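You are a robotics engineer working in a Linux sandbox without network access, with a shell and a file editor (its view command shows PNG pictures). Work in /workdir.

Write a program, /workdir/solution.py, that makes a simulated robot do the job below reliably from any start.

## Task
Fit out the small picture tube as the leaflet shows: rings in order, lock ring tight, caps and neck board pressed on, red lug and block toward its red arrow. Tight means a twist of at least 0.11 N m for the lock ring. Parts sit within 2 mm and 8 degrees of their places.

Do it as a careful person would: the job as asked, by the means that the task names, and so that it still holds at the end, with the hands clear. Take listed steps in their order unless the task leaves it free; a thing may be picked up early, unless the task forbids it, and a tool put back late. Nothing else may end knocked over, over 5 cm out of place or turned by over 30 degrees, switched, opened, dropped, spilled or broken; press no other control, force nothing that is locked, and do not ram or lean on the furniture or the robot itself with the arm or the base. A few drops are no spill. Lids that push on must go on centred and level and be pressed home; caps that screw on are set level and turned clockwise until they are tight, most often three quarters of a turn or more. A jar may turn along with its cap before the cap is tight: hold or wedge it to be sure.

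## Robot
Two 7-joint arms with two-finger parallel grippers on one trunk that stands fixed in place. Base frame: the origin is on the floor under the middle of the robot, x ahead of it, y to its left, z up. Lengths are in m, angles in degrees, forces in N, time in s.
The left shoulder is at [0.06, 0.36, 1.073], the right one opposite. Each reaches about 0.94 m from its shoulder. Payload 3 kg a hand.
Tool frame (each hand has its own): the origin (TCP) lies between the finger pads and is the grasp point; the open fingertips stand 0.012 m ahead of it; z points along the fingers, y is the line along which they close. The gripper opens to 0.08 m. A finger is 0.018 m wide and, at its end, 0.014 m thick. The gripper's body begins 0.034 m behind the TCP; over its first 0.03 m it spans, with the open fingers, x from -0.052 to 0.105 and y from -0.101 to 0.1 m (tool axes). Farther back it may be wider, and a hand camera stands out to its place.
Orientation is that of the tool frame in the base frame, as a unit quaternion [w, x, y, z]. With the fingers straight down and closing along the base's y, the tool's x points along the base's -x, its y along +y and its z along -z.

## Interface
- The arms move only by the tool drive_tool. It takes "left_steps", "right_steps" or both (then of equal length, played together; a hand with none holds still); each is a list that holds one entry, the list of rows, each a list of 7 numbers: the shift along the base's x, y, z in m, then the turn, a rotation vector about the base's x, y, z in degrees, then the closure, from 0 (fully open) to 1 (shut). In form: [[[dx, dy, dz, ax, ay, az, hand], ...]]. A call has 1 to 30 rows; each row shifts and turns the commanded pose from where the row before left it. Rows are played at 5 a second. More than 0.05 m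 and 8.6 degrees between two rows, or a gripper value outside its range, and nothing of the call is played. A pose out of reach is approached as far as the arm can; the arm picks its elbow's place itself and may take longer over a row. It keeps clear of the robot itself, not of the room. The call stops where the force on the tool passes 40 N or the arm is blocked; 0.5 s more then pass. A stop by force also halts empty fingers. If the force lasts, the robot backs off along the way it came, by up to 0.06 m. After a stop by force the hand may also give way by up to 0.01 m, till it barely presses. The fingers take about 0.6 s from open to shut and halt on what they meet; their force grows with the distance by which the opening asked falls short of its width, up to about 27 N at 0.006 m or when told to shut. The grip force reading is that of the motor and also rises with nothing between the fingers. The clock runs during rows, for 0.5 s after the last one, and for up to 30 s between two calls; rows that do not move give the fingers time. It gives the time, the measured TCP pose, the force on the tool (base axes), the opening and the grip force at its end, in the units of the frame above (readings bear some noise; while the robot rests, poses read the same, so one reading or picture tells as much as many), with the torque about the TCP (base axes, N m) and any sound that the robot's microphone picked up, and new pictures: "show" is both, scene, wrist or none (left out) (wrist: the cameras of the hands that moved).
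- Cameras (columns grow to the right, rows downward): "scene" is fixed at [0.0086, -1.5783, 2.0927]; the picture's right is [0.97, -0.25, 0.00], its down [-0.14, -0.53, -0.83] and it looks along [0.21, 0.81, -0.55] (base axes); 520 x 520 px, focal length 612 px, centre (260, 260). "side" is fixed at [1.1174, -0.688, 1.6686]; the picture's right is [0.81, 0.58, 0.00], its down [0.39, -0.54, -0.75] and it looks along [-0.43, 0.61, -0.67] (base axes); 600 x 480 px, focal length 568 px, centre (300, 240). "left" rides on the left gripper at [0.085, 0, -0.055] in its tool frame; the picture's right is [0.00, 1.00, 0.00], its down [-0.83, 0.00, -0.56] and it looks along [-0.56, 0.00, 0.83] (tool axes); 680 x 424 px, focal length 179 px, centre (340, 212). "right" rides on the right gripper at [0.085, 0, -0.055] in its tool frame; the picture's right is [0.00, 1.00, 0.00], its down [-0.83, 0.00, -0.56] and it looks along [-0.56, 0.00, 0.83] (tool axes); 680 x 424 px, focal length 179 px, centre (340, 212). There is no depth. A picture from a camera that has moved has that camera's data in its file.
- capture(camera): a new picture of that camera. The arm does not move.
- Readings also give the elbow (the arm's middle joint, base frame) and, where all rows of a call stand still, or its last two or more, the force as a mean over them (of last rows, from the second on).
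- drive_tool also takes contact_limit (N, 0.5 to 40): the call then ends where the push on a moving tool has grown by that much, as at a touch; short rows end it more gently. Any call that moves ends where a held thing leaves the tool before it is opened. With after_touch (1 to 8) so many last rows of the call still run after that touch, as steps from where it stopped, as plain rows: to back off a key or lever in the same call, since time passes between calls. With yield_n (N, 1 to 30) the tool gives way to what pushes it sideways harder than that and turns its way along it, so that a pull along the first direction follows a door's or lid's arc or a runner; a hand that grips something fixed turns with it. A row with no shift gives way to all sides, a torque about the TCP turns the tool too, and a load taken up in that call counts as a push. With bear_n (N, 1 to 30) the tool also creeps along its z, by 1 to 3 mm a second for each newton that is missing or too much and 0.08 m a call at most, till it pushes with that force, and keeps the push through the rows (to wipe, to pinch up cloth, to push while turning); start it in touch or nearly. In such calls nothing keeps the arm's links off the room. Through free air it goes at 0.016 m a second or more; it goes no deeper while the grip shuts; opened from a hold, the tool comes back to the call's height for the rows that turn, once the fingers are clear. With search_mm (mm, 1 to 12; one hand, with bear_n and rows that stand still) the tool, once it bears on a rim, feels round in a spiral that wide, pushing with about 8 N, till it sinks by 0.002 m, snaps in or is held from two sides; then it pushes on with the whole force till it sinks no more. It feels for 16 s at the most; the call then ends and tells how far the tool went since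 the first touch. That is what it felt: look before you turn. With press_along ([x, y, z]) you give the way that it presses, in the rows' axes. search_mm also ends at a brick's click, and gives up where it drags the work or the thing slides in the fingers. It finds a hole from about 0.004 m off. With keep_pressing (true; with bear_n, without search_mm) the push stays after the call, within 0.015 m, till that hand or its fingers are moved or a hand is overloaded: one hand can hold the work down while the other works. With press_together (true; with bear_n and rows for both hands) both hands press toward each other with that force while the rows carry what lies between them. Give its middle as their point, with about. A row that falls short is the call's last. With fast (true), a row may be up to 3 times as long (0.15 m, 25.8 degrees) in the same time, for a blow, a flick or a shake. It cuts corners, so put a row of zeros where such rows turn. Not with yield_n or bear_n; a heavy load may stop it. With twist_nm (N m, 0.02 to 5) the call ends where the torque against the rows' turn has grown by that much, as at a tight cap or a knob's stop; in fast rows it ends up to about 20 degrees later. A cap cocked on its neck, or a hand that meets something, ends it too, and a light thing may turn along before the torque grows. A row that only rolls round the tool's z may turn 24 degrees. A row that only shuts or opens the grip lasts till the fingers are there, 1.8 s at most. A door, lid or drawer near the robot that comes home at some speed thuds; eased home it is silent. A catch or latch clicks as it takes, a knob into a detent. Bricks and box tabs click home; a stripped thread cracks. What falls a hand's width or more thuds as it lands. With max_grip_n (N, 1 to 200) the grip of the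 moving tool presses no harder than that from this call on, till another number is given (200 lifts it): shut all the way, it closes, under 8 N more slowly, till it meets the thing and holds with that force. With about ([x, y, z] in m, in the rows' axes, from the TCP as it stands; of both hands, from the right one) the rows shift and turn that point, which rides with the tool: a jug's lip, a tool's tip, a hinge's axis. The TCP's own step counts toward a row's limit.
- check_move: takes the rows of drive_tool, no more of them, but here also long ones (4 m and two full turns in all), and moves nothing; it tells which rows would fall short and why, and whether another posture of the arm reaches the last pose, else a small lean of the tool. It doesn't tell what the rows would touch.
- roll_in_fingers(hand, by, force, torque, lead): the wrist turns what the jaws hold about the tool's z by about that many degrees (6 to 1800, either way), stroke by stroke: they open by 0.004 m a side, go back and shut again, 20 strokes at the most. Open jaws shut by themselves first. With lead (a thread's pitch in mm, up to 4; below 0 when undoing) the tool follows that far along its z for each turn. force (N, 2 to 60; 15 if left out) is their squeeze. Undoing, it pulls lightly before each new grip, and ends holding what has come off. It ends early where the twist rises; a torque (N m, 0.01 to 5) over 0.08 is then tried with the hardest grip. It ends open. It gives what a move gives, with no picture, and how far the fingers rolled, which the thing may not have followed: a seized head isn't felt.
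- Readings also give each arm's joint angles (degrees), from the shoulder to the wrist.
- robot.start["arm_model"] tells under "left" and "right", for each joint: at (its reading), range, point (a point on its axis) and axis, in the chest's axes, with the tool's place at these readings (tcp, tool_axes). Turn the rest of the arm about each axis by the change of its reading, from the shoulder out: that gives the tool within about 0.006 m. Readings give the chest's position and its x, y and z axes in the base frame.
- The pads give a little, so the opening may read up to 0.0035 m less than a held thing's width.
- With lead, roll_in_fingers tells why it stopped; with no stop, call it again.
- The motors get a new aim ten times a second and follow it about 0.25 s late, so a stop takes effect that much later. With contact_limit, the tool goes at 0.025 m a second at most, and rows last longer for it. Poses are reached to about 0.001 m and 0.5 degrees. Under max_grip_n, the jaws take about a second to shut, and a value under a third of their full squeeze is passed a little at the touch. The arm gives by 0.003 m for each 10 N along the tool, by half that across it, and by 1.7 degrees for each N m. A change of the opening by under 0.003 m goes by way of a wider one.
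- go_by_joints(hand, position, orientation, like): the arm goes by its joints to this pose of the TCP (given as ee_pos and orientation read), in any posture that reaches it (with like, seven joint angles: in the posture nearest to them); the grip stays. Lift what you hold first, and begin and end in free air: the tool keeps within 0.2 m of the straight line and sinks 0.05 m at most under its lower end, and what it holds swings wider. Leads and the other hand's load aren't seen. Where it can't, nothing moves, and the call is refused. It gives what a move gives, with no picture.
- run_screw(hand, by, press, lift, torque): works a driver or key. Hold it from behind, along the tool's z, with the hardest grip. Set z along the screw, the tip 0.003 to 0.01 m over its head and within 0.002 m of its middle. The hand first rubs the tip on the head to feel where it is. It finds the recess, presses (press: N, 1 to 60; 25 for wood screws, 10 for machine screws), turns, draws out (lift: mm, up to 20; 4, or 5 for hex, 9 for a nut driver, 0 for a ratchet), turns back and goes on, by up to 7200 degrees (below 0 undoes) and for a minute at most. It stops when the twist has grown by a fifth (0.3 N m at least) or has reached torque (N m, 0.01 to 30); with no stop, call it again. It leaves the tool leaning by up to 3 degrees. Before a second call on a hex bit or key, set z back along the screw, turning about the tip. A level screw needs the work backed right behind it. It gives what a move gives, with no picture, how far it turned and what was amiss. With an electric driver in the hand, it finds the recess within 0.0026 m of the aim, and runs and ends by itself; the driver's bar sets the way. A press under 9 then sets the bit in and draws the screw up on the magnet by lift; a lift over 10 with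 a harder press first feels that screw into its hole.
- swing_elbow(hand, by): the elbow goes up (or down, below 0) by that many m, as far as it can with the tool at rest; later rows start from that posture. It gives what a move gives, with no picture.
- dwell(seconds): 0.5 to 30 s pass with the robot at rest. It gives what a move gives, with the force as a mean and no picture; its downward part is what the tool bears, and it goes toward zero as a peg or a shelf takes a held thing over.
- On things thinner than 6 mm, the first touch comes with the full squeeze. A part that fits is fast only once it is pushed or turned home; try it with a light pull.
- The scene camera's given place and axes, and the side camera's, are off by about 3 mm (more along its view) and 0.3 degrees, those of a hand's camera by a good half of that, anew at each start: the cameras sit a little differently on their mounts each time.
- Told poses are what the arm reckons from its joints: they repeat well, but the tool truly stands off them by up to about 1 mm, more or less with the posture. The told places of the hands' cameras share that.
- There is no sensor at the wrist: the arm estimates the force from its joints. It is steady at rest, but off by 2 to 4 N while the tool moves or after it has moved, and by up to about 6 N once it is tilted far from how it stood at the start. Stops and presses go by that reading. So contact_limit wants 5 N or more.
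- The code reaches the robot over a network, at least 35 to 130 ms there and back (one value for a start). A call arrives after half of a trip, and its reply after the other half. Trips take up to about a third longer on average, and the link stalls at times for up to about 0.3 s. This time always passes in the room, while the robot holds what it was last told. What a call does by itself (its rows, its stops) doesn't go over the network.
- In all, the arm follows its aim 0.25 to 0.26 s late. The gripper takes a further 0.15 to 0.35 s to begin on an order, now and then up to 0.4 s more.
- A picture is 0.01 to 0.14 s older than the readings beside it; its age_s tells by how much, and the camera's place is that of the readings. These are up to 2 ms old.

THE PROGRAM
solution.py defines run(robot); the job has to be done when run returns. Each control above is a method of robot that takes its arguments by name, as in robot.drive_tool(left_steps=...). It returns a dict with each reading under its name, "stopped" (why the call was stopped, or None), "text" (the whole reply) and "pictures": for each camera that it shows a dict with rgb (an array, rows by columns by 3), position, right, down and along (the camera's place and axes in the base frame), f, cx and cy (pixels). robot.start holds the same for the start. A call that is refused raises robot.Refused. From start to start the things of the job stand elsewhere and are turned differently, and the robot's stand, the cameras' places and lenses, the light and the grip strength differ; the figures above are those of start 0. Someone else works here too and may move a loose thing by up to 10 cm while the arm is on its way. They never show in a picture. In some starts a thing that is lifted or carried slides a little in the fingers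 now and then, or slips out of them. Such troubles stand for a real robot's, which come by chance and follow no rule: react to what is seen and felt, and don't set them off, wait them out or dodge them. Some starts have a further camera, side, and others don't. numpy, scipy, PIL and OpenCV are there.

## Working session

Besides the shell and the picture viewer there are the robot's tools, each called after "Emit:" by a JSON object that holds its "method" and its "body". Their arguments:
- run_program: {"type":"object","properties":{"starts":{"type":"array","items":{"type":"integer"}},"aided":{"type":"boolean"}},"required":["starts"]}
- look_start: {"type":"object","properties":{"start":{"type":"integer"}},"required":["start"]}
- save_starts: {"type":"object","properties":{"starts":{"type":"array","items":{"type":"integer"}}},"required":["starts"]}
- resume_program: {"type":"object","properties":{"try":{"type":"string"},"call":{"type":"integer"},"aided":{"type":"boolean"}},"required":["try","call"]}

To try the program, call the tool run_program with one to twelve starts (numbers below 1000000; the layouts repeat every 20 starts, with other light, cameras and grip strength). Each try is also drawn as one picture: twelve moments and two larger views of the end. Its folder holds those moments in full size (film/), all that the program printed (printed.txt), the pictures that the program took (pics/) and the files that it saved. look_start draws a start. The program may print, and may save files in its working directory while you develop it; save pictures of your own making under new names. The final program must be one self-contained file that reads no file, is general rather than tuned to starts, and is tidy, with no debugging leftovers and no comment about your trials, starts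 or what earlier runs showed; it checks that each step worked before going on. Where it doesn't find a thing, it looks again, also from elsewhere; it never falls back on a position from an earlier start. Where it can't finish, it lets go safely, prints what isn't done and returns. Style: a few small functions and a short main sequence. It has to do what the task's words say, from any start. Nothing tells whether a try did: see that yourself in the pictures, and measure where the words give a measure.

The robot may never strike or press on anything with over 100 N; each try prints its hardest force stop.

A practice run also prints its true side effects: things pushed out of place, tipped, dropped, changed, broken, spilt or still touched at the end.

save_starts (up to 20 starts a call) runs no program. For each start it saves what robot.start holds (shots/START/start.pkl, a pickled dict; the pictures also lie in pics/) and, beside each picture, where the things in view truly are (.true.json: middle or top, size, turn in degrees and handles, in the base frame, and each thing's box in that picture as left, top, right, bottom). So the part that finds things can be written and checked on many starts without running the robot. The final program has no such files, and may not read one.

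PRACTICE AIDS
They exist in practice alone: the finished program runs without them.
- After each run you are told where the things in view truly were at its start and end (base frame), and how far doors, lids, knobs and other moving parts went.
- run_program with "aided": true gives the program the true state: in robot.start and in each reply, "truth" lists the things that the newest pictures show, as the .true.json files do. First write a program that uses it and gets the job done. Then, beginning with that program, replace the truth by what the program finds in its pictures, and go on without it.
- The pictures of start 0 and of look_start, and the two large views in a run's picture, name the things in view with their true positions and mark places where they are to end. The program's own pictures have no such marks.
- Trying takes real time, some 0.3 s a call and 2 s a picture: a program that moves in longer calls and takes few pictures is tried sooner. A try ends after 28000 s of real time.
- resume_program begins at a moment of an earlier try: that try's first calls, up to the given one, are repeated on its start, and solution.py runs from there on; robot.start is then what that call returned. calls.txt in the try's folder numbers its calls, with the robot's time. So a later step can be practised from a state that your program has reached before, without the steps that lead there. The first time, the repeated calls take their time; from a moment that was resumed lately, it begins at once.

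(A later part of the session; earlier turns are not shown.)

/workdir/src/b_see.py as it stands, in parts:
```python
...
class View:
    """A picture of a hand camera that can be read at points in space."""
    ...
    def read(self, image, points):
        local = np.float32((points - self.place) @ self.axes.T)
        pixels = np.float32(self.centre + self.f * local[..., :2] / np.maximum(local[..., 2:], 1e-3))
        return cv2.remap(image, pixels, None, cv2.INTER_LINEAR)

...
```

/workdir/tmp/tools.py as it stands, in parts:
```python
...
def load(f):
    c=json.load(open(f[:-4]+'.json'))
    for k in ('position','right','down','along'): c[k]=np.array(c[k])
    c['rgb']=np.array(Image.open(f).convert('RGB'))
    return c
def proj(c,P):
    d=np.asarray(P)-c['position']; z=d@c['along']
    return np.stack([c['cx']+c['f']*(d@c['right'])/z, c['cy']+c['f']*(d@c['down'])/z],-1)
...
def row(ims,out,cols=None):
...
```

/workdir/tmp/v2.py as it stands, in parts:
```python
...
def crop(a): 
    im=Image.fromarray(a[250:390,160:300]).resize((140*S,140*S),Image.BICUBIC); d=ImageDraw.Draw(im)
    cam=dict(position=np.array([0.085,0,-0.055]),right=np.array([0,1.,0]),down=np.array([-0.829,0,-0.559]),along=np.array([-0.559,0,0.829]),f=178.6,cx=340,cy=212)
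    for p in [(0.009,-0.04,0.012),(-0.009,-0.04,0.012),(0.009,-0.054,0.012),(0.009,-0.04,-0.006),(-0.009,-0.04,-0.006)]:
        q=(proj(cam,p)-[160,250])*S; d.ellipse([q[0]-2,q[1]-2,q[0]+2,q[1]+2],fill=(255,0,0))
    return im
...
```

Emit:
{"method": "run_program", "body": {"starts": [0,1,3,7,9,11,15,16], "aided": true}}

```text
start 0: the program ran to its end; ended at 103 s after 54 calls; force stops 0; side effects: none; picture: runs/016_start0/film.png
truly, at the start (base frame, m): small picture tube middle [0.768, 0.097, 1.031], turned 9.0 degrees; degaussing coil middle [0.721, 0.412, 0.92], turned -90.0 degrees; small yoke middle [0.72, 0.454, 0.955], turned -90.0 degrees; magnet ring middle [0.745, -0.197, 0.919], turned -7.0 degrees; magnet ring middle [0.811, -0.127, 0.919], turned 2.0 degrees; spacer ring middle [0.679, -0.267, 0.919], turned -88.0 degrees; magnet ring middle [0.675, -0.131, 0.919], turned -7.0 degrees; magnet ring middle [0.747, -0.265, 0.919], turned 2.0 degrees; spacer ring middle [0.813, -0.195, 0.919], turned -88.0 degrees; magnet ring middle [0.743, -0.129, 0.919], turned -7.0 degrees; magnet ring middle [0.677, -0.199, 0.919], turned 2.0 degrees; push-on cap middle [0.632, -0.428, 0.908], turned 24.0 degrees; push-on cap middle [0.617, -0.088, 0.908], turned 73.0 degrees; push-on cap middle [0.598, -0.307, 0.908], turned 35.0 degrees; push-on cap middle [0.607, -0.388, 0.908], turned 90.0 degrees; lock ring middle [0.815, -0.263, 0.923], turned -88.0 degrees
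truly, at the end (base frame, m): small picture tube middle [0.768, 0.097, 1.031], turned 9.0 degrees; degaussing coil middle [0.721, 0.412, 0.92], turned -90.0 degrees; small yoke middle [0.72, 0.454, 0.955], turned -90.0 degrees; magnet ring middle [0.745, -0.197, 0.919], turned -7.0 degrees; magnet ring middle [0.811, -0.127, 0.919], turned 2.0 degrees; spacer ring middle [0.679, -0.267, 0.919], turned -88.0 degrees; magnet ring middle [0.675, -0.131, 0.919], turned -7.0 degrees; magnet ring middle [0.747, -0.265, 0.919], turned 2.0 degrees; spacer ring middle [0.813, -0.195, 0.919], turned -88.0 degrees; magnet ring middle [0.743, -0.129, 0.919], turned -7.0 degrees; magnet ring middle [0.677, -0.199, 0.919], turned 2.0 degrees; push-on cap middle [0.632, -0.428, 0.908], turned 24.0 degrees; push-on cap middle [0.617, -0.088, 0.908], turned 73.0 degrees; push-on cap middle [0.598, -0.307, 0.908], turned 35.0 degrees; push-on cap middle [0.607, -0.388, 0.908], turned 90.0 degrees; lock ring middle [0.815, -0.263, 0.923], turned -88.0 degrees
time 103.0 122.24447464942932

start 1: the program ran to its end; ended at 113 s after 56 calls; force stops 0; side effects: none; picture: runs/016_start1/film.png
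truly, at the start (base frame, m): small picture tube middle [0.778, 0.219, 1.031], turned 3.0 degrees; degaussing coil middle [0.729, 0.566, 0.92], turned -92.0 degrees; small yoke middle [0.729, 0.608, 0.955], turned -92.0 degrees; magnet ring middle [0.751, -0.041, 0.919], turned -11.0 degrees; magnet ring middle [0.822, 0.025, 0.919], turned -2.0 degrees; spacer ring middle [0.681, -0.106, 0.919], turned -92.0 degrees; magnet ring middle [0.686, 0.029, 0.919], turned -11.0 degrees; magnet ring middle [0.749, -0.109, 0.919], turned -2.0 degrees; spacer ring middle [0.819, -0.043, 0.919], turned -92.0 degrees; magnet ring middle [0.754, 0.027, 0.919], turned -11.0 degrees; magnet ring middle [0.683, -0.038, 0.919], turned -2.0 degrees; push-on cap middle [0.598, -0.021, 0.908], turned -30.0 degrees; push-on cap middle [0.748, -0.284, 0.908], turned 98.0 degrees; push-on cap middle [0.625, -0.159, 0.908], turned 99.0 degrees; push-on cap middle [0.83, -0.271, 0.908], turned 120.0 degrees; lock ring middle [0.817, -0.111, 0.923], turned -92.0 degrees
truly, at the end (base frame, m): small picture tube middle [0.778, 0.219, 1.031], turned 3.0 degrees; degaussing coil middle [0.729, 0.566, 0.92], turned -92.0 degrees; small yoke middle [0.729, 0.608, 0.955], turned -92.0 degrees; magnet ring middle [0.751, -0.041, 0.919], turned -11.0 degrees; magnet ring middle [0.822, 0.025, 0.919], turned -2.0 degrees; spacer ring middle [0.681, -0.106, 0.919], turned -92.0 degrees; magnet ring middle [0.686, 0.029, 0.919], turned -11.0 degrees; magnet ring middle [0.749, -0.109, 0.919], turned -2.0 degrees; spacer ring middle [0.819, -0.043, 0.919], turned -92.0 degrees; magnet ring middle [0.754, 0.027, 0.919], turned -11.0 degrees; magnet ring middle [0.683, -0.038, 0.919], turned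 -2.0 degrees; push-on cap middle [0.598, -0.021, 0.908], turned -30.0 degrees; push-on cap middle [0.748, -0.284, 0.908], turned 98.0 degrees; push-on cap middle [0.625, -0.159, 0.908], turned 99.0 degrees; push-on cap middle [0.83, -0.271, 0.908], turned 120.0 degrees; lock ring middle [0.817, -0.111, 0.923], turned -92.0 degrees
time 113.1 137.43613529205322

start 3: the program ran to its end; ended at 120 s after 57 calls; force stops 0; side effects: none; picture: runs/016_start3/film.png
truly, at the start (base frame, m): small picture tube middle [0.674, 0.282, 1.031], turned -92.0 degrees; degaussing coil middle [0.672, 0.608, 0.92], turned -87.0 degrees; small yoke middle [0.669, 0.649, 0.955], turned -87.0 degrees; magnet ring middle [0.697, 0.004, 0.919], turned -8.0 degrees; magnet ring middle [0.764, 0.073, 0.919], turned 1.0 degrees; spacer ring middle [0.631, -0.065, 0.919], turned -89.0 degrees; magnet ring middle [0.628, 0.071, 0.919], turned -8.0 degrees; magnet ring middle [0.699, -0.064, 0.919], turned 1.0 degrees; spacer ring middle [0.765, 0.005, 0.919], turned -89.0 degrees; magnet ring middle [0.696, 0.072, 0.919], turned -8.0 degrees; magnet ring middle [0.629, 0.003, 0.919], turned 1.0 degrees; push-on cap middle [0.616, -0.224, 0.908], turned 66.0 degrees; push-on cap middle [0.53, 0.231, 0.908], turned 166.0 degrees; push-on cap middle [0.549, -0.05, 0.908], turned 20.0 degrees; push-on cap middle [0.693, -0.205, 0.908], turned -84.0 degrees; lock ring middle [0.767, -0.063, 0.923], turned -89.0 degrees
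truly, at the end (base frame, m): small picture tube middle [0.674, 0.282, 1.031], turned -92.0 degrees; degaussing coil middle [0.672, 0.608, 0.92], turned -87.0 degrees; small yoke middle [0.669, 0.649, 0.955], turned -87.0 degrees; magnet ring middle [0.697, 0.004, 0.919], turned -8.0 degrees; magnet ring middle [0.764, 0.073, 0.919], turned 1.0 degrees; spacer ring middle [0.631, -0.065, 0.919], turned -89.0 degrees; magnet ring middle [0.628, 0.071, 0.919], turned -8.0 degrees; magnet ring middle [0.699, -0.064, 0.919], turned 1.0 degrees; spacer ring middle [0.765, 0.005, 0.919], turned -89.0 degrees; magnet ring middle [0.696, 0.072, 0.919], turned -8.0 degrees; magnet ring middle [0.629, 0.003, 0.919], turned 1.0 degrees; push-on cap middle [0.616, -0.224, 0.908], turned 66.0 degrees; push-on cap middle [0.53, 0.231, 0.908], turned 166.0 degrees; push-on cap middle [0.549, -0.05, 0.908], turned 20.0 degrees; push-on cap middle [0.693, -0.205, 0.908], turned -84.0 degrees; lock ring middle [0.767, -0.063, 0.923], turned -89.0 degrees
time 119.6 142.5483968257904

start 7: the program ran to its end; ended at 118 s after 56 calls; force stops 0; side effects: none; picture: runs/016_start7/film.png
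truly, at the start (base frame, m): small picture tube middle [0.687, 0.253, 1.031], turned 174.0 degrees; degaussing coil middle [0.624, 0.632, 0.92], turned -96.0 degrees; small yoke middle [0.627, 0.673, 0.955], turned -96.0 degrees; magnet ring middle [0.63, -0.003, 0.919], turned -9.0 degrees; magnet ring middle [0.698, 0.065, 0.919], turned 0.0 degrees; spacer ring middle [0.562, -0.071, 0.919], turned -90.0 degrees; magnet ring middle [0.562, 0.065, 0.919], turned -9.0 degrees; magnet ring middle [0.63, -0.071, 0.919], turned 0.0 degrees; spacer ring middle [0.698, -0.003, 0.919], turned -90.0 degrees; magnet ring middle [0.63, 0.065, 0.919], turned -9.0 degrees; magnet ring middle [0.562, -0.003, 0.919], turned 0.0 degrees; push-on cap middle [0.502, -0.149, 0.908], turned -153.0 degrees; push-on cap middle [0.754, -0.013, 0.908], turned -93.0 degrees; push-on cap middle [0.665, -0.182, 0.908], turned -54.0 degrees; push-on cap middle [0.753, -0.177, 0.908], turned 45.0 degrees; lock ring middle [0.698, -0.071, 0.923], turned -90.0 degrees
truly, at the end (base frame, m): small picture tube middle [0.687, 0.253, 1.031], turned 174.0 degrees; degaussing coil middle [0.624, 0.632, 0.92], turned -96.0 degrees; small yoke middle [0.627, 0.673, 0.955], turned -96.0 degrees; magnet ring middle [0.63, -0.003, 0.919], turned -9.0 degrees; magnet ring middle [0.698, 0.065, 0.919], turned 0.0 degrees; spacer ring middle [0.562, -0.071, 0.919], turned -90.0 degrees; magnet ring middle [0.562, 0.065, 0.919], turned -9.0 degrees; magnet ring middle [0.63, -0.071, 0.919], turned 0.0 degrees; spacer ring middle [0.698, -0.003, 0.919], turned -90.0 degrees; magnet ring middle [0.63, 0.065, 0.919], turned -9.0 degrees; magnet ring middle [0.562, -0.003, 0.919], turned 0.0 degrees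; push-on cap middle [0.502, -0.149, 0.908], turned -153.0 degrees; push-on cap middle [0.754, -0.013, 0.908], turned -93.0 degrees; push-on cap middle [0.665, -0.182, 0.908], turned -54.0 degrees; push-on cap middle [0.753, -0.177, 0.908], turned 45.0 degrees; lock ring middle [0.698, -0.071, 0.923], turned -90.0 degrees
time 118.3 144.50591278076172

start 9: the program ran to its end; ended at 130 s after 64 calls; force stops 0; side effects: none; picture: runs/016_start9/film.png
truly, at the start (base frame, m): small picture tube middle [0.773, 0.219, 1.031], turned -89.0 degrees; degaussing coil middle [0.668, 0.539, 0.92], turned -97.0 degrees; small yoke middle [0.672, 0.581, 0.955], turned -97.0 degrees; magnet ring middle [0.695, -0.051, 0.919], turned -11.0 degrees; magnet ring middle [0.765, 0.015, 0.919], turned -2.0 degrees; spacer ring middle [0.625, -0.116, 0.919], turned -92.0 degrees; magnet ring middle [0.629, 0.02, 0.919], turned -11.0 degrees; magnet ring middle [0.693, -0.119, 0.919], turned -2.0 degrees; spacer ring middle [0.763, -0.053, 0.919], turned -92.0 degrees; magnet ring middle [0.697, 0.017, 0.919], turned -11.0 degrees; magnet ring middle [0.627, -0.048, 0.919], turned -2.0 degrees; push-on cap middle [0.65, -0.283, 0.908], turned -151.0 degrees; push-on cap middle [0.559, -0.11, 0.908], turned 154.0 degrees; push-on cap middle [0.706, -0.276, 0.908], turned -72.0 degrees; push-on cap middle [0.551, -0.25, 0.908], turned -152.0 degrees; lock ring middle [0.761, -0.121, 0.923], turned -92.0 degrees
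truly, at the end (base frame, m): small picture tube middle [0.773, 0.219, 1.031], turned -89.0 degrees; degaussing coil middle [0.668, 0.539, 0.92], turned -97.0 degrees; small yoke middle [0.672, 0.581, 0.955], turned -97.0 degrees; magnet ring middle [0.695, -0.051, 0.919], turned -11.0 degrees; magnet ring middle [0.765, 0.015, 0.919], turned -2.0 degrees; spacer ring middle [0.625, -0.116, 0.919], turned -92.0 degrees; magnet ring middle [0.629, 0.02, 0.919], turned -11.0 degrees; magnet ring middle [0.693, -0.119, 0.919], turned -2.0 degrees; spacer ring middle [0.763, -0.053, 0.919], turned -92.0 degrees; magnet ring middle [0.697, 0.017, 0.919], turned -11.0 degrees; magnet ring middle [0.627, -0.048, 0.919], turned -2.0 degrees; push-on cap middle [0.65, -0.283, 0.908], turned -151.0 degrees; push-on cap middle [0.706, -0.276, 0.908], turned -72.0 degrees; push-on cap middle [0.551, -0.25, 0.908], turned -152.0 degrees; lock ring middle [0.761, -0.121, 0.923], turned -92.0 degrees; small neck board middle [0.586, 0.148, 0.915], turned -174.0 degrees
time 130.1 146.38080263137817

start 11: the program ran to its end; ended at 107 s after 56 calls; force stops 0; side effects: none; picture: runs/016_start11/film.png
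truly, at the start (base frame, m): small picture tube middle [0.693, 0.187, 1.031], turned 87.0 degrees; degaussing coil middle [0.676, 0.489, 0.92], turned -92.0 degrees; small yoke middle [0.676, 0.531, 0.955], turned -92.0 degrees; magnet ring middle [0.717, -0.083, 0.919], turned -9.0 degrees; magnet ring middle [0.786, -0.015, 0.919], turned 0.0 degrees; spacer ring middle [0.649, -0.151, 0.919], turned -90.0 degrees; magnet ring middle [0.65, -0.015, 0.919], turned -9.0 degrees; magnet ring middle [0.717, -0.151, 0.919], turned 0.0 degrees; spacer ring middle [0.785, -0.083, 0.919], turned -90.0 degrees; magnet ring middle [0.718, -0.015, 0.919], turned -9.0 degrees; magnet ring middle [0.649, -0.083, 0.919], turned 0.0 degrees; push-on cap middle [0.718, -0.335, 0.908], turned -168.0 degrees; push-on cap middle [0.649, -0.296, 0.908], turned -89.0 degrees; push-on cap middle [0.529, -0.152, 0.908], turned -166.0 degrees; push-on cap middle [0.785, -0.325, 0.908], turned -22.0 degrees; lock ring middle [0.785, -0.151, 0.923], turned -90.0 degrees
truly, at the end (base frame, m): small picture tube middle [0.693, 0.187, 1.031], turned 87.0 degrees; degaussing coil middle [0.676, 0.489, 0.92], turned -92.0 degrees; small yoke middle [0.676, 0.531, 0.955], turned -92.0 degrees; magnet ring middle [0.717, -0.083, 0.919], turned -9.0 degrees; magnet ring middle [0.786, -0.015, 0.919], turned 0.0 degrees; spacer ring middle [0.649, -0.151, 0.919], turned -90.0 degrees; magnet ring middle [0.65, -0.015, 0.919], turned -9.0 degrees; magnet ring middle [0.717, -0.151, 0.919], turned 0.0 degrees; spacer ring middle [0.785, -0.083, 0.919], turned -90.0 degrees; magnet ring middle [0.718, -0.015, 0.919], turned -9.0 degrees; magnet ring middle [0.649, -0.083, 0.919], turned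 0.0 degrees; push-on cap middle [0.718, -0.335, 0.908], turned -168.0 degrees; push-on cap middle [0.649, -0.296, 0.908], turned -89.0 degrees; push-on cap middle [0.529, -0.152, 0.908], turned -166.0 degrees; push-on cap middle [0.785, -0.325, 0.908], turned -22.0 degrees; lock ring middle [0.785, -0.151, 0.923], turned -90.0 degrees
time 106.8 128.77885365486145

start 15: the program ran to its end; ended at 95 s after 53 calls; force stops 0; side effects: none; picture: runs/016_start15/film.png
truly, at the start (base frame, m): small picture tube middle [0.706, 0.134, 1.031], turned -90.0 degrees; degaussing coil middle [0.685, 0.437, 0.92], turned -90.0 degrees; small yoke middle [0.684, 0.479, 0.955], turned -90.0 degrees; magnet ring middle [0.68, -0.153, 0.919], turned -9.0 degrees; magnet ring middle [0.748, -0.085, 0.919], turned 0.0 degrees; spacer ring middle [0.612, -0.221, 0.919], turned -90.0 degrees; magnet ring middle [0.612, -0.085, 0.919], turned -9.0 degrees; magnet ring middle [0.68, -0.221, 0.919], turned 0.0 degrees; spacer ring middle [0.748, -0.153, 0.919], turned -90.0 degrees; magnet ring middle [0.68, -0.085, 0.919], turned -9.0 degrees; magnet ring middle [0.612, -0.153, 0.919], turned 0.0 degrees; push-on cap middle [0.664, -0.364, 0.908], turned -48.0 degrees; push-on cap middle [0.661, -0.326, 0.908], turned 83.0 degrees; push-on cap middle [0.625, -0.353, 0.908], turned -24.0 degrees; push-on cap middle [0.707, -0.029, 0.908], turned 101.0 degrees; lock ring middle [0.748, -0.221, 0.923], turned -90.0 degrees
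truly, at the end (base frame, m): small picture tube middle [0.706, 0.134, 1.031], turned -90.0 degrees; degaussing coil middle [0.685, 0.437, 0.92], turned -90.0 degrees; small yoke middle [0.684, 0.479, 0.955], turned -90.0 degrees; magnet ring middle [0.68, -0.153, 0.919], turned -9.0 degrees; magnet ring middle [0.748, -0.085, 0.919], turned 0.0 degrees; spacer ring middle [0.612, -0.221, 0.919], turned -90.0 degrees; magnet ring middle [0.612, -0.085, 0.919], turned -9.0 degrees; magnet ring middle [0.68, -0.221, 0.919], turned 0.0 degrees; spacer ring middle [0.748, -0.153, 0.919], turned -90.0 degrees; magnet ring middle [0.68, -0.085, 0.919], turned -9.0 degrees; magnet ring middle [0.612, -0.153, 0.919], turned 0.0 degrees; push-on cap middle [0.664, -0.364, 0.908], turned -48.0 degrees; push-on cap middle [0.661, -0.326, 0.908], turned 83.0 degrees; push-on cap middle [0.625, -0.353, 0.908], turned -24.0 degrees; push-on cap middle [0.707, -0.029, 0.908], turned 101.0 degrees; lock ring middle [0.748, -0.221, 0.923], turned -90.0 degrees
time 95.4 113.89400267601013

start 16: the program ran to its end; ended at 92 s after 52 calls; force stops 0; side effects: water bottle tipped; water bottle was pushed out of place; picture: runs/016_start16/film.png
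truly, at the start (base frame, m): small picture tube middle [0.766, 0.13, 1.031], turned -83.0 degrees; degaussing coil middle [0.731, 0.473, 0.92], turned -90.0 degrees; small yoke middle [0.73, 0.515, 0.955], turned -90.0 degrees; magnet ring middle [0.73, -0.153, 0.919], turned -9.0 degrees; magnet ring middle [0.798, -0.085, 0.919], turned 0.0 degrees; spacer ring middle [0.662, -0.221, 0.919], turned -90.0 degrees; magnet ring middle [0.662, -0.085, 0.919], turned -9.0 degrees; magnet ring middle [0.73, -0.221, 0.919], turned 0.0 degrees; spacer ring middle [0.798, -0.153, 0.919], turned -90.0 degrees; magnet ring middle [0.73, -0.085, 0.919], turned -9.0 degrees; magnet ring middle [0.662, -0.153, 0.919], turned 0.0 degrees; push-on cap middle [0.815, -0.383, 0.908], turned -29.0 degrees; push-on cap middle [0.762, -0.365, 0.908], turned 163.0 degrees; push-on cap middle [0.706, -0.374, 0.908], turned -60.0 degrees; push-on cap middle [0.733, -0.331, 0.908], turned -15.0 degrees; lock ring middle [0.798, -0.221, 0.923], turned -90.0 degrees
truly, at the end (base frame, m): small picture tube middle [0.766, 0.13, 1.031], turned -83.0 degrees; degaussing coil middle [0.731, 0.473, 0.92], turned -90.0 degrees; small yoke middle [0.73, 0.515, 0.955], turned -90.0 degrees; magnet ring middle [0.73, -0.153, 0.919], turned -9.0 degrees; magnet ring middle [0.798, -0.085, 0.919], turned 0.0 degrees; spacer ring middle [0.662, -0.221, 0.919], turned -90.0 degrees; magnet ring middle [0.662, -0.085, 0.919], turned -9.0 degrees; magnet ring middle [0.73, -0.221, 0.919], turned 0.0 degrees; spacer ring middle [0.798, -0.153, 0.919], turned -90.0 degrees; magnet ring middle [0.73, -0.085, 0.919], turned -9.0 degrees; magnet ring middle [0.662, -0.153, 0.919], turned 0.0 degrees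; push-on cap middle [0.815, -0.383, 0.908], turned -29.0 degrees; push-on cap middle [0.762, -0.365, 0.908], turned 163.0 degrees; push-on cap middle [0.706, -0.374, 0.908], turned -60.0 degrees; push-on cap middle [0.733, -0.331, 0.908], turned -15.0 degrees; lock ring middle [0.798, -0.221, 0.923], turned -90.0 degrees
time 91.6 119.09281611442566
```

```bash
cd /workdir; ls runs/016_start16; grep -v "spot" runs/016_start16/log.txt | cut -c1-200; for s in 0 1 3 7 9 11 15 16; do echo "== $s"; grep spot runs/016_start$s/log.txt | sed -E 's/.*spot (\w+) \[[^]]*\] ([0-9.]+) ?(err \[ *([-0-9.]+) +([-0-9.]+) *\] yaw ([-0-9.]+))?.*/\1 \2 (\4,\5)/' | tr '\n' ';'; echo; grep '>>' runs/016_start$s/log.txt | cut -c1-200; done
```

```text
calls.txt
film
film.png
log.txt
looks.pkl
pics
printed.txt
solution.py
[0 0] left [ 0.0016  0.0013 -0.0005] 97.0
[0 0] right [-0.0002  0.0003  0.0007] 60.0
[10 25] visit cap right [  0.8164  -0.3861   0.918  165.     -42.    ] 219.29116500818418
[14 31] visit cap right [  0.7629  -0.3605   0.918  165.     -42.    ] 101.24938130856748
[18 37] visit cap right [  0.7079  -0.3699   0.918  165.     -42.    ] 29.10189260803629
[22 42] visit cap right [  0.736  -0.327   0.918 165.    -42.   ] 54.62377454476457
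[26 47] visit grey right [  0.7949  -0.1521   0.9269 180.     -40.    ] 139.59562315350362
[30 52] visit purple right [  0.7944  -0.0847   0.9269 180.     -40.    ] 139.02046579193566
[34 57] visit black right [  0.5392  -0.103    0.9269 140.     -40.    ] 0.09151299275700707
[39 68] visit coil left [  0.7345   0.5939   0.93   -90.1562  10.    ] 114.63334033018208
[43 74] visit board left [0.7325 0.4138 0.937  0.     0.    ] 124.88974571355686
[47 81] visit yoke left [  0.7347   0.5163   1.018  190.     -45.    ] 3.650808192069449
== 0
tube 0.72 (2.,0.5);yoke 0.45 (4.1,2.6);coil 0.52 (1.,2.7);board 0.55 (,);black 0.58 (-0.6,-2.6);purple 0.92 (-0.7,-2.5);purple 0.82 (-0.7,-2.5);grey 0.72 (-0.7,-2.4);green 0.80 (0.,-2.5);green 0.78 (-0.7,-2.6);grey 0.68 (-0.7,-1.9);blue 0.81 (-1.1,-2.4);blue 0.78 (-0.8,-2.3);cap 0.83 (1.8,2.1);cap 0.79 (1.,-1.);cap 0.76 (2.5,3.2);cap 0.62 (3.2,-4.9);
== 1
tube 0.82 (5.9,-3.8);yoke 0.42 (5.2,0.4);coil 0.36 (-241.,-116.2);board 0.48 (,);black 0.39 (2.3,-1.6);purple 0.82 (2.6,-1.2);purple 0.71 (1.,-2.3);grey 0.59 (2.3,-1.9);green 0.68 (2.5,-0.9);green 0.67 (2.8,-1.4);grey 0.55 (2.7,-1.6);blue 0.66 (2.8,-2.2);blue 0.66 (2.2,-2.2);cap 0.93 (3.,-3.5);cap 0.87 (2.8,-2.6);cap 0.75 (5.8,-1.7);cap 0.62 (7.1,0.4);
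== 3
tube 0.74 (-2.2,0.4);yoke 0.32 (5.1,3.1);coil 0.49 (-0.4,0.3);board 0.49 (,);black 0.48 (-0.7,2.6);purple 0.81 (-0.4,2.2);purple 0.68 (-1.,2.8);grey 0.61 (-0.7,3.1);green 0.69 (-0.7,2.8);green 0.63 (-0.4,1.6);grey 0.55 (-0.7,2.2);blue 0.55 (0.1,1.8);blue 0.55 (-0.9,2.1);cap 0.89 (0.8,0.);cap 0.82 (0.6,2.6);cap 0.78 (-0.2,2.6);cap 0.38 (-0.6,2.5);
== 7
tube 0.53 (-6.3,-4.);yoke 0.39 (3.3,1.3);coil 0.39 (-218.5,-63.5);board 0.31 (,);black 0.35 (0.2,0.3);purple 0.78 (0.7,0.5);purple 0.66 (0.3,-0.);grey 0.83 (1.3,1.3);green 0.72 (0.6,0.5);green 0.69 (1.4,-0.1);grey 0.80 (0.5,0.3);blue 0.75 (1.2,0.4);blue 0.73 (1.,0.1);cap 0.74 (0.6,0.8);cap 0.59 (0.6,1.);cap 0.57 (1.7,1.5);cap 0.56 (0.4,-1.5);
== 9
tube 0.67 (-0.8,-3.);yoke 0.29 (1.5,-0.6);coil 0.32 (13.3,-266.8);board 0.17 (,);board 0.19 (,);board 0.41 (,);black 0.46 (0.4,1.3);purple 0.85 (1.2,1.7);purple 0.70 (0.9,0.9);grey 0.81 (1.2,1.3);green 0.80 (1.,1.8);green 0.77 (2.1,0.3);grey 0.80 (1.3,1.4);blue 0.87 (1.6,0.9);blue 0.84 (1.6,1.4);cap 0.81 (0.9,-1.5);cap 0.72 (2.5,4.9);cap 0.68 (4.5,3.1);cap 0.04 (346.5,2.2);cap 0.64 (-0.8,3.3);
== 11
tube 0.68 (-5.5,-1.);yoke 0.44 (6.,-1.1);coil 0.42 (-234.1,-38.8);board 0.54 (,);black 0.50 (-1.5,-2.2);purple 0.73 (-1.5,-1.8);purple 0.58 (-3.,-2.7);grey 0.89 (-2.,-2.2);green 0.71 (-1.9,-1.4);green 0.68 (-1.7,-2.3);grey 0.83 (-1.4,-1.3);blue 0.68 (-2.5,-2.4);blue 0.64 (-1.2,-1.9);cap 0.85 (-2.,-3.2);cap 0.73 (-0.2,-4.2);cap 0.60 (-2.1,-1.5);cap 0.45 (-1.5,-1.3);
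== 15
tube 0.64 (-4.6,2.9);yoke 0.40 (4.6,2.6);coil 0.39 (-0.5,0.8);board 0.54 (,);black 0.36 (1.3,-0.3);purple 0.76 (1.9,0.4);purple 0.54 (1.1,-0.7);grey 0.58 (1.3,-0.1);green 0.72 (1.6,-0.7);green 0.67 (1.4,-0.3);grey 0.52 (1.9,-0.1);blue 0.65 (1.3,-0.2);blue 0.69 (2.1,-0.5);cap 0.78 (1.7,-0.9);cap 0.72 (3.,3.2);cap 0.69 (1.8,1.9);cap 0.36 (1.1,-2.2);
== 16
tube 0.45 (6.6,4.3);yoke 0.34 (4.7,1.3);coil 0.60 (3.2,1.9);board 0.56 (,);black 0.25 (-256.,115.7);purple 0.60 (0.,0.3);purple 0.60 (0.2,1.);grey 0.27 (0.5,0.9);green 0.43 (1.4,0.3);green 0.40 (1.,1.3);grey 0.23 (-104.8,102.6);blue 0.48 (0.6,0.2);blue 0.45 (1.1,0.4);cap 0.92 (1.4,-3.1);cap 0.92 (0.9,4.5);cap 0.71 (1.9,4.1);cap 0.70 (3.,4.);
```

View /workdir/runs/016_start16/film.png

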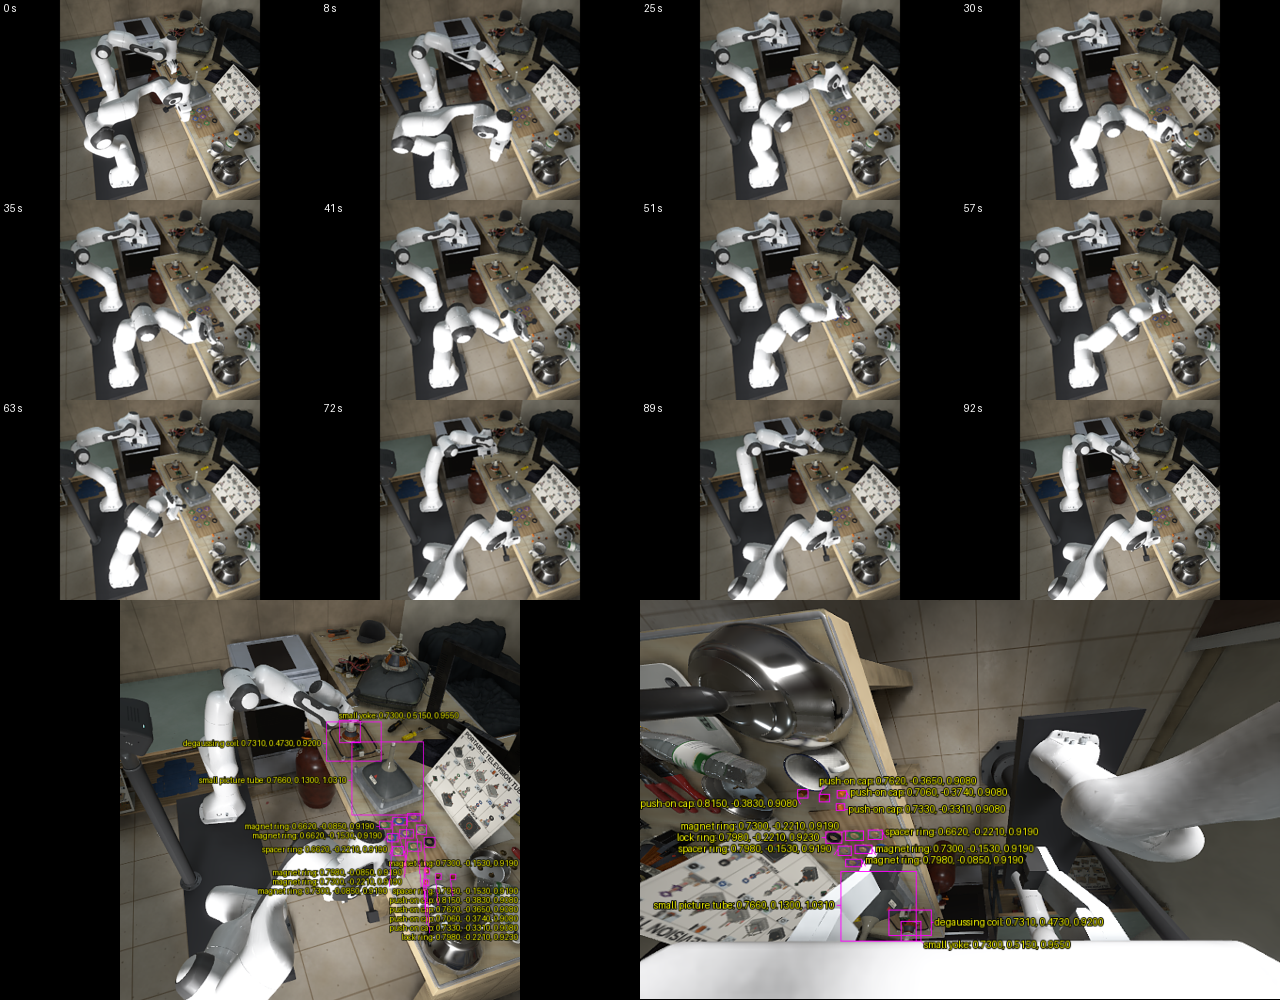

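```bash
cd /workdir; cat > tmp/off.py <<'E'
import sys,pickle,glob,time,json; sys.path.insert(0,'/workdir/tmp')
from PIL import Image, ImageDraw
exec(''.join(l for f in sorted(glob.glob('/workdir/src/*.py')) for l in open(f) if '#dbg' not in l))
from tools import load,row,top,proj
np.set_printoptions(precision=4,suppress=True,linewidth=200)
NAMES = {"tube": "tube", "coil": "coil", "yoke": "yoke", "board": "neck", "cap": "cap", "grey": "spacer", "black": "lock", "purple": "magnet", "green": "magnet", "blue": "magnet"}
def looks(run):
    L=pickle.load(open(run+'/looks.pkl','rb'))
    fs=sorted([f for f in glob.glob(run+'/pics/*t.png') if not f.split('/')[-1].startswith('000')],key=lambda f:int(f.split('/')[-1].split('_')[0]))
    fs=fs[len(fs)-len(L):]
    for l,f in zip(L,fs): l['file']=f
    return L
def mkview(l):
    return View(load(l['file']),l['shift'],l['level'])
def draw(l,sets=(),crop=None,scale=1):
    c=load(l['file']); c['position']=c['position']+l['shift']
    im=Image.fromarray(c['rgb'])
    if crop is None: crop=(0,0,680,424)
    elif len(crop)==2:
        u,v=proj(c,np.array(crop[0])); r=crop[1]; crop=(int(u-r),int(v-r),int(u+r),int(v+r))
    im=im.crop(crop); im=im.resize((int(im.width*scale),int(im.height*scale)),Image.BICUBIC); d=ImageDraw.Draw(im)
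    for P,col in zip(sets,['cyan','yellow','magenta','lime']*9):
        for u,v in (proj(c,P)-crop[:2])*scale: d.ellipse([u-1,v-1,u+1,v+1],fill=col)
    d.text((2,2),l['file'].split('/')[-3][4:]+' '+l['file'].split('/')[-1][:5]+' '+l['tag'],fill='yellow')
    return im
E
python3 - <<'E'
exec(open('/workdir/tmp/off.py').read())
ims=[]
for s,t in ((16,'right'),(1,'left'),(9,'left'),(3,'right')):
    l=[l for l in looks(f'runs/016_start{s}') if l['tag']==t][0]; ims.append(draw(l))
row(ims,'tmp/a.png',2)
E
```

```text
(no output)
```

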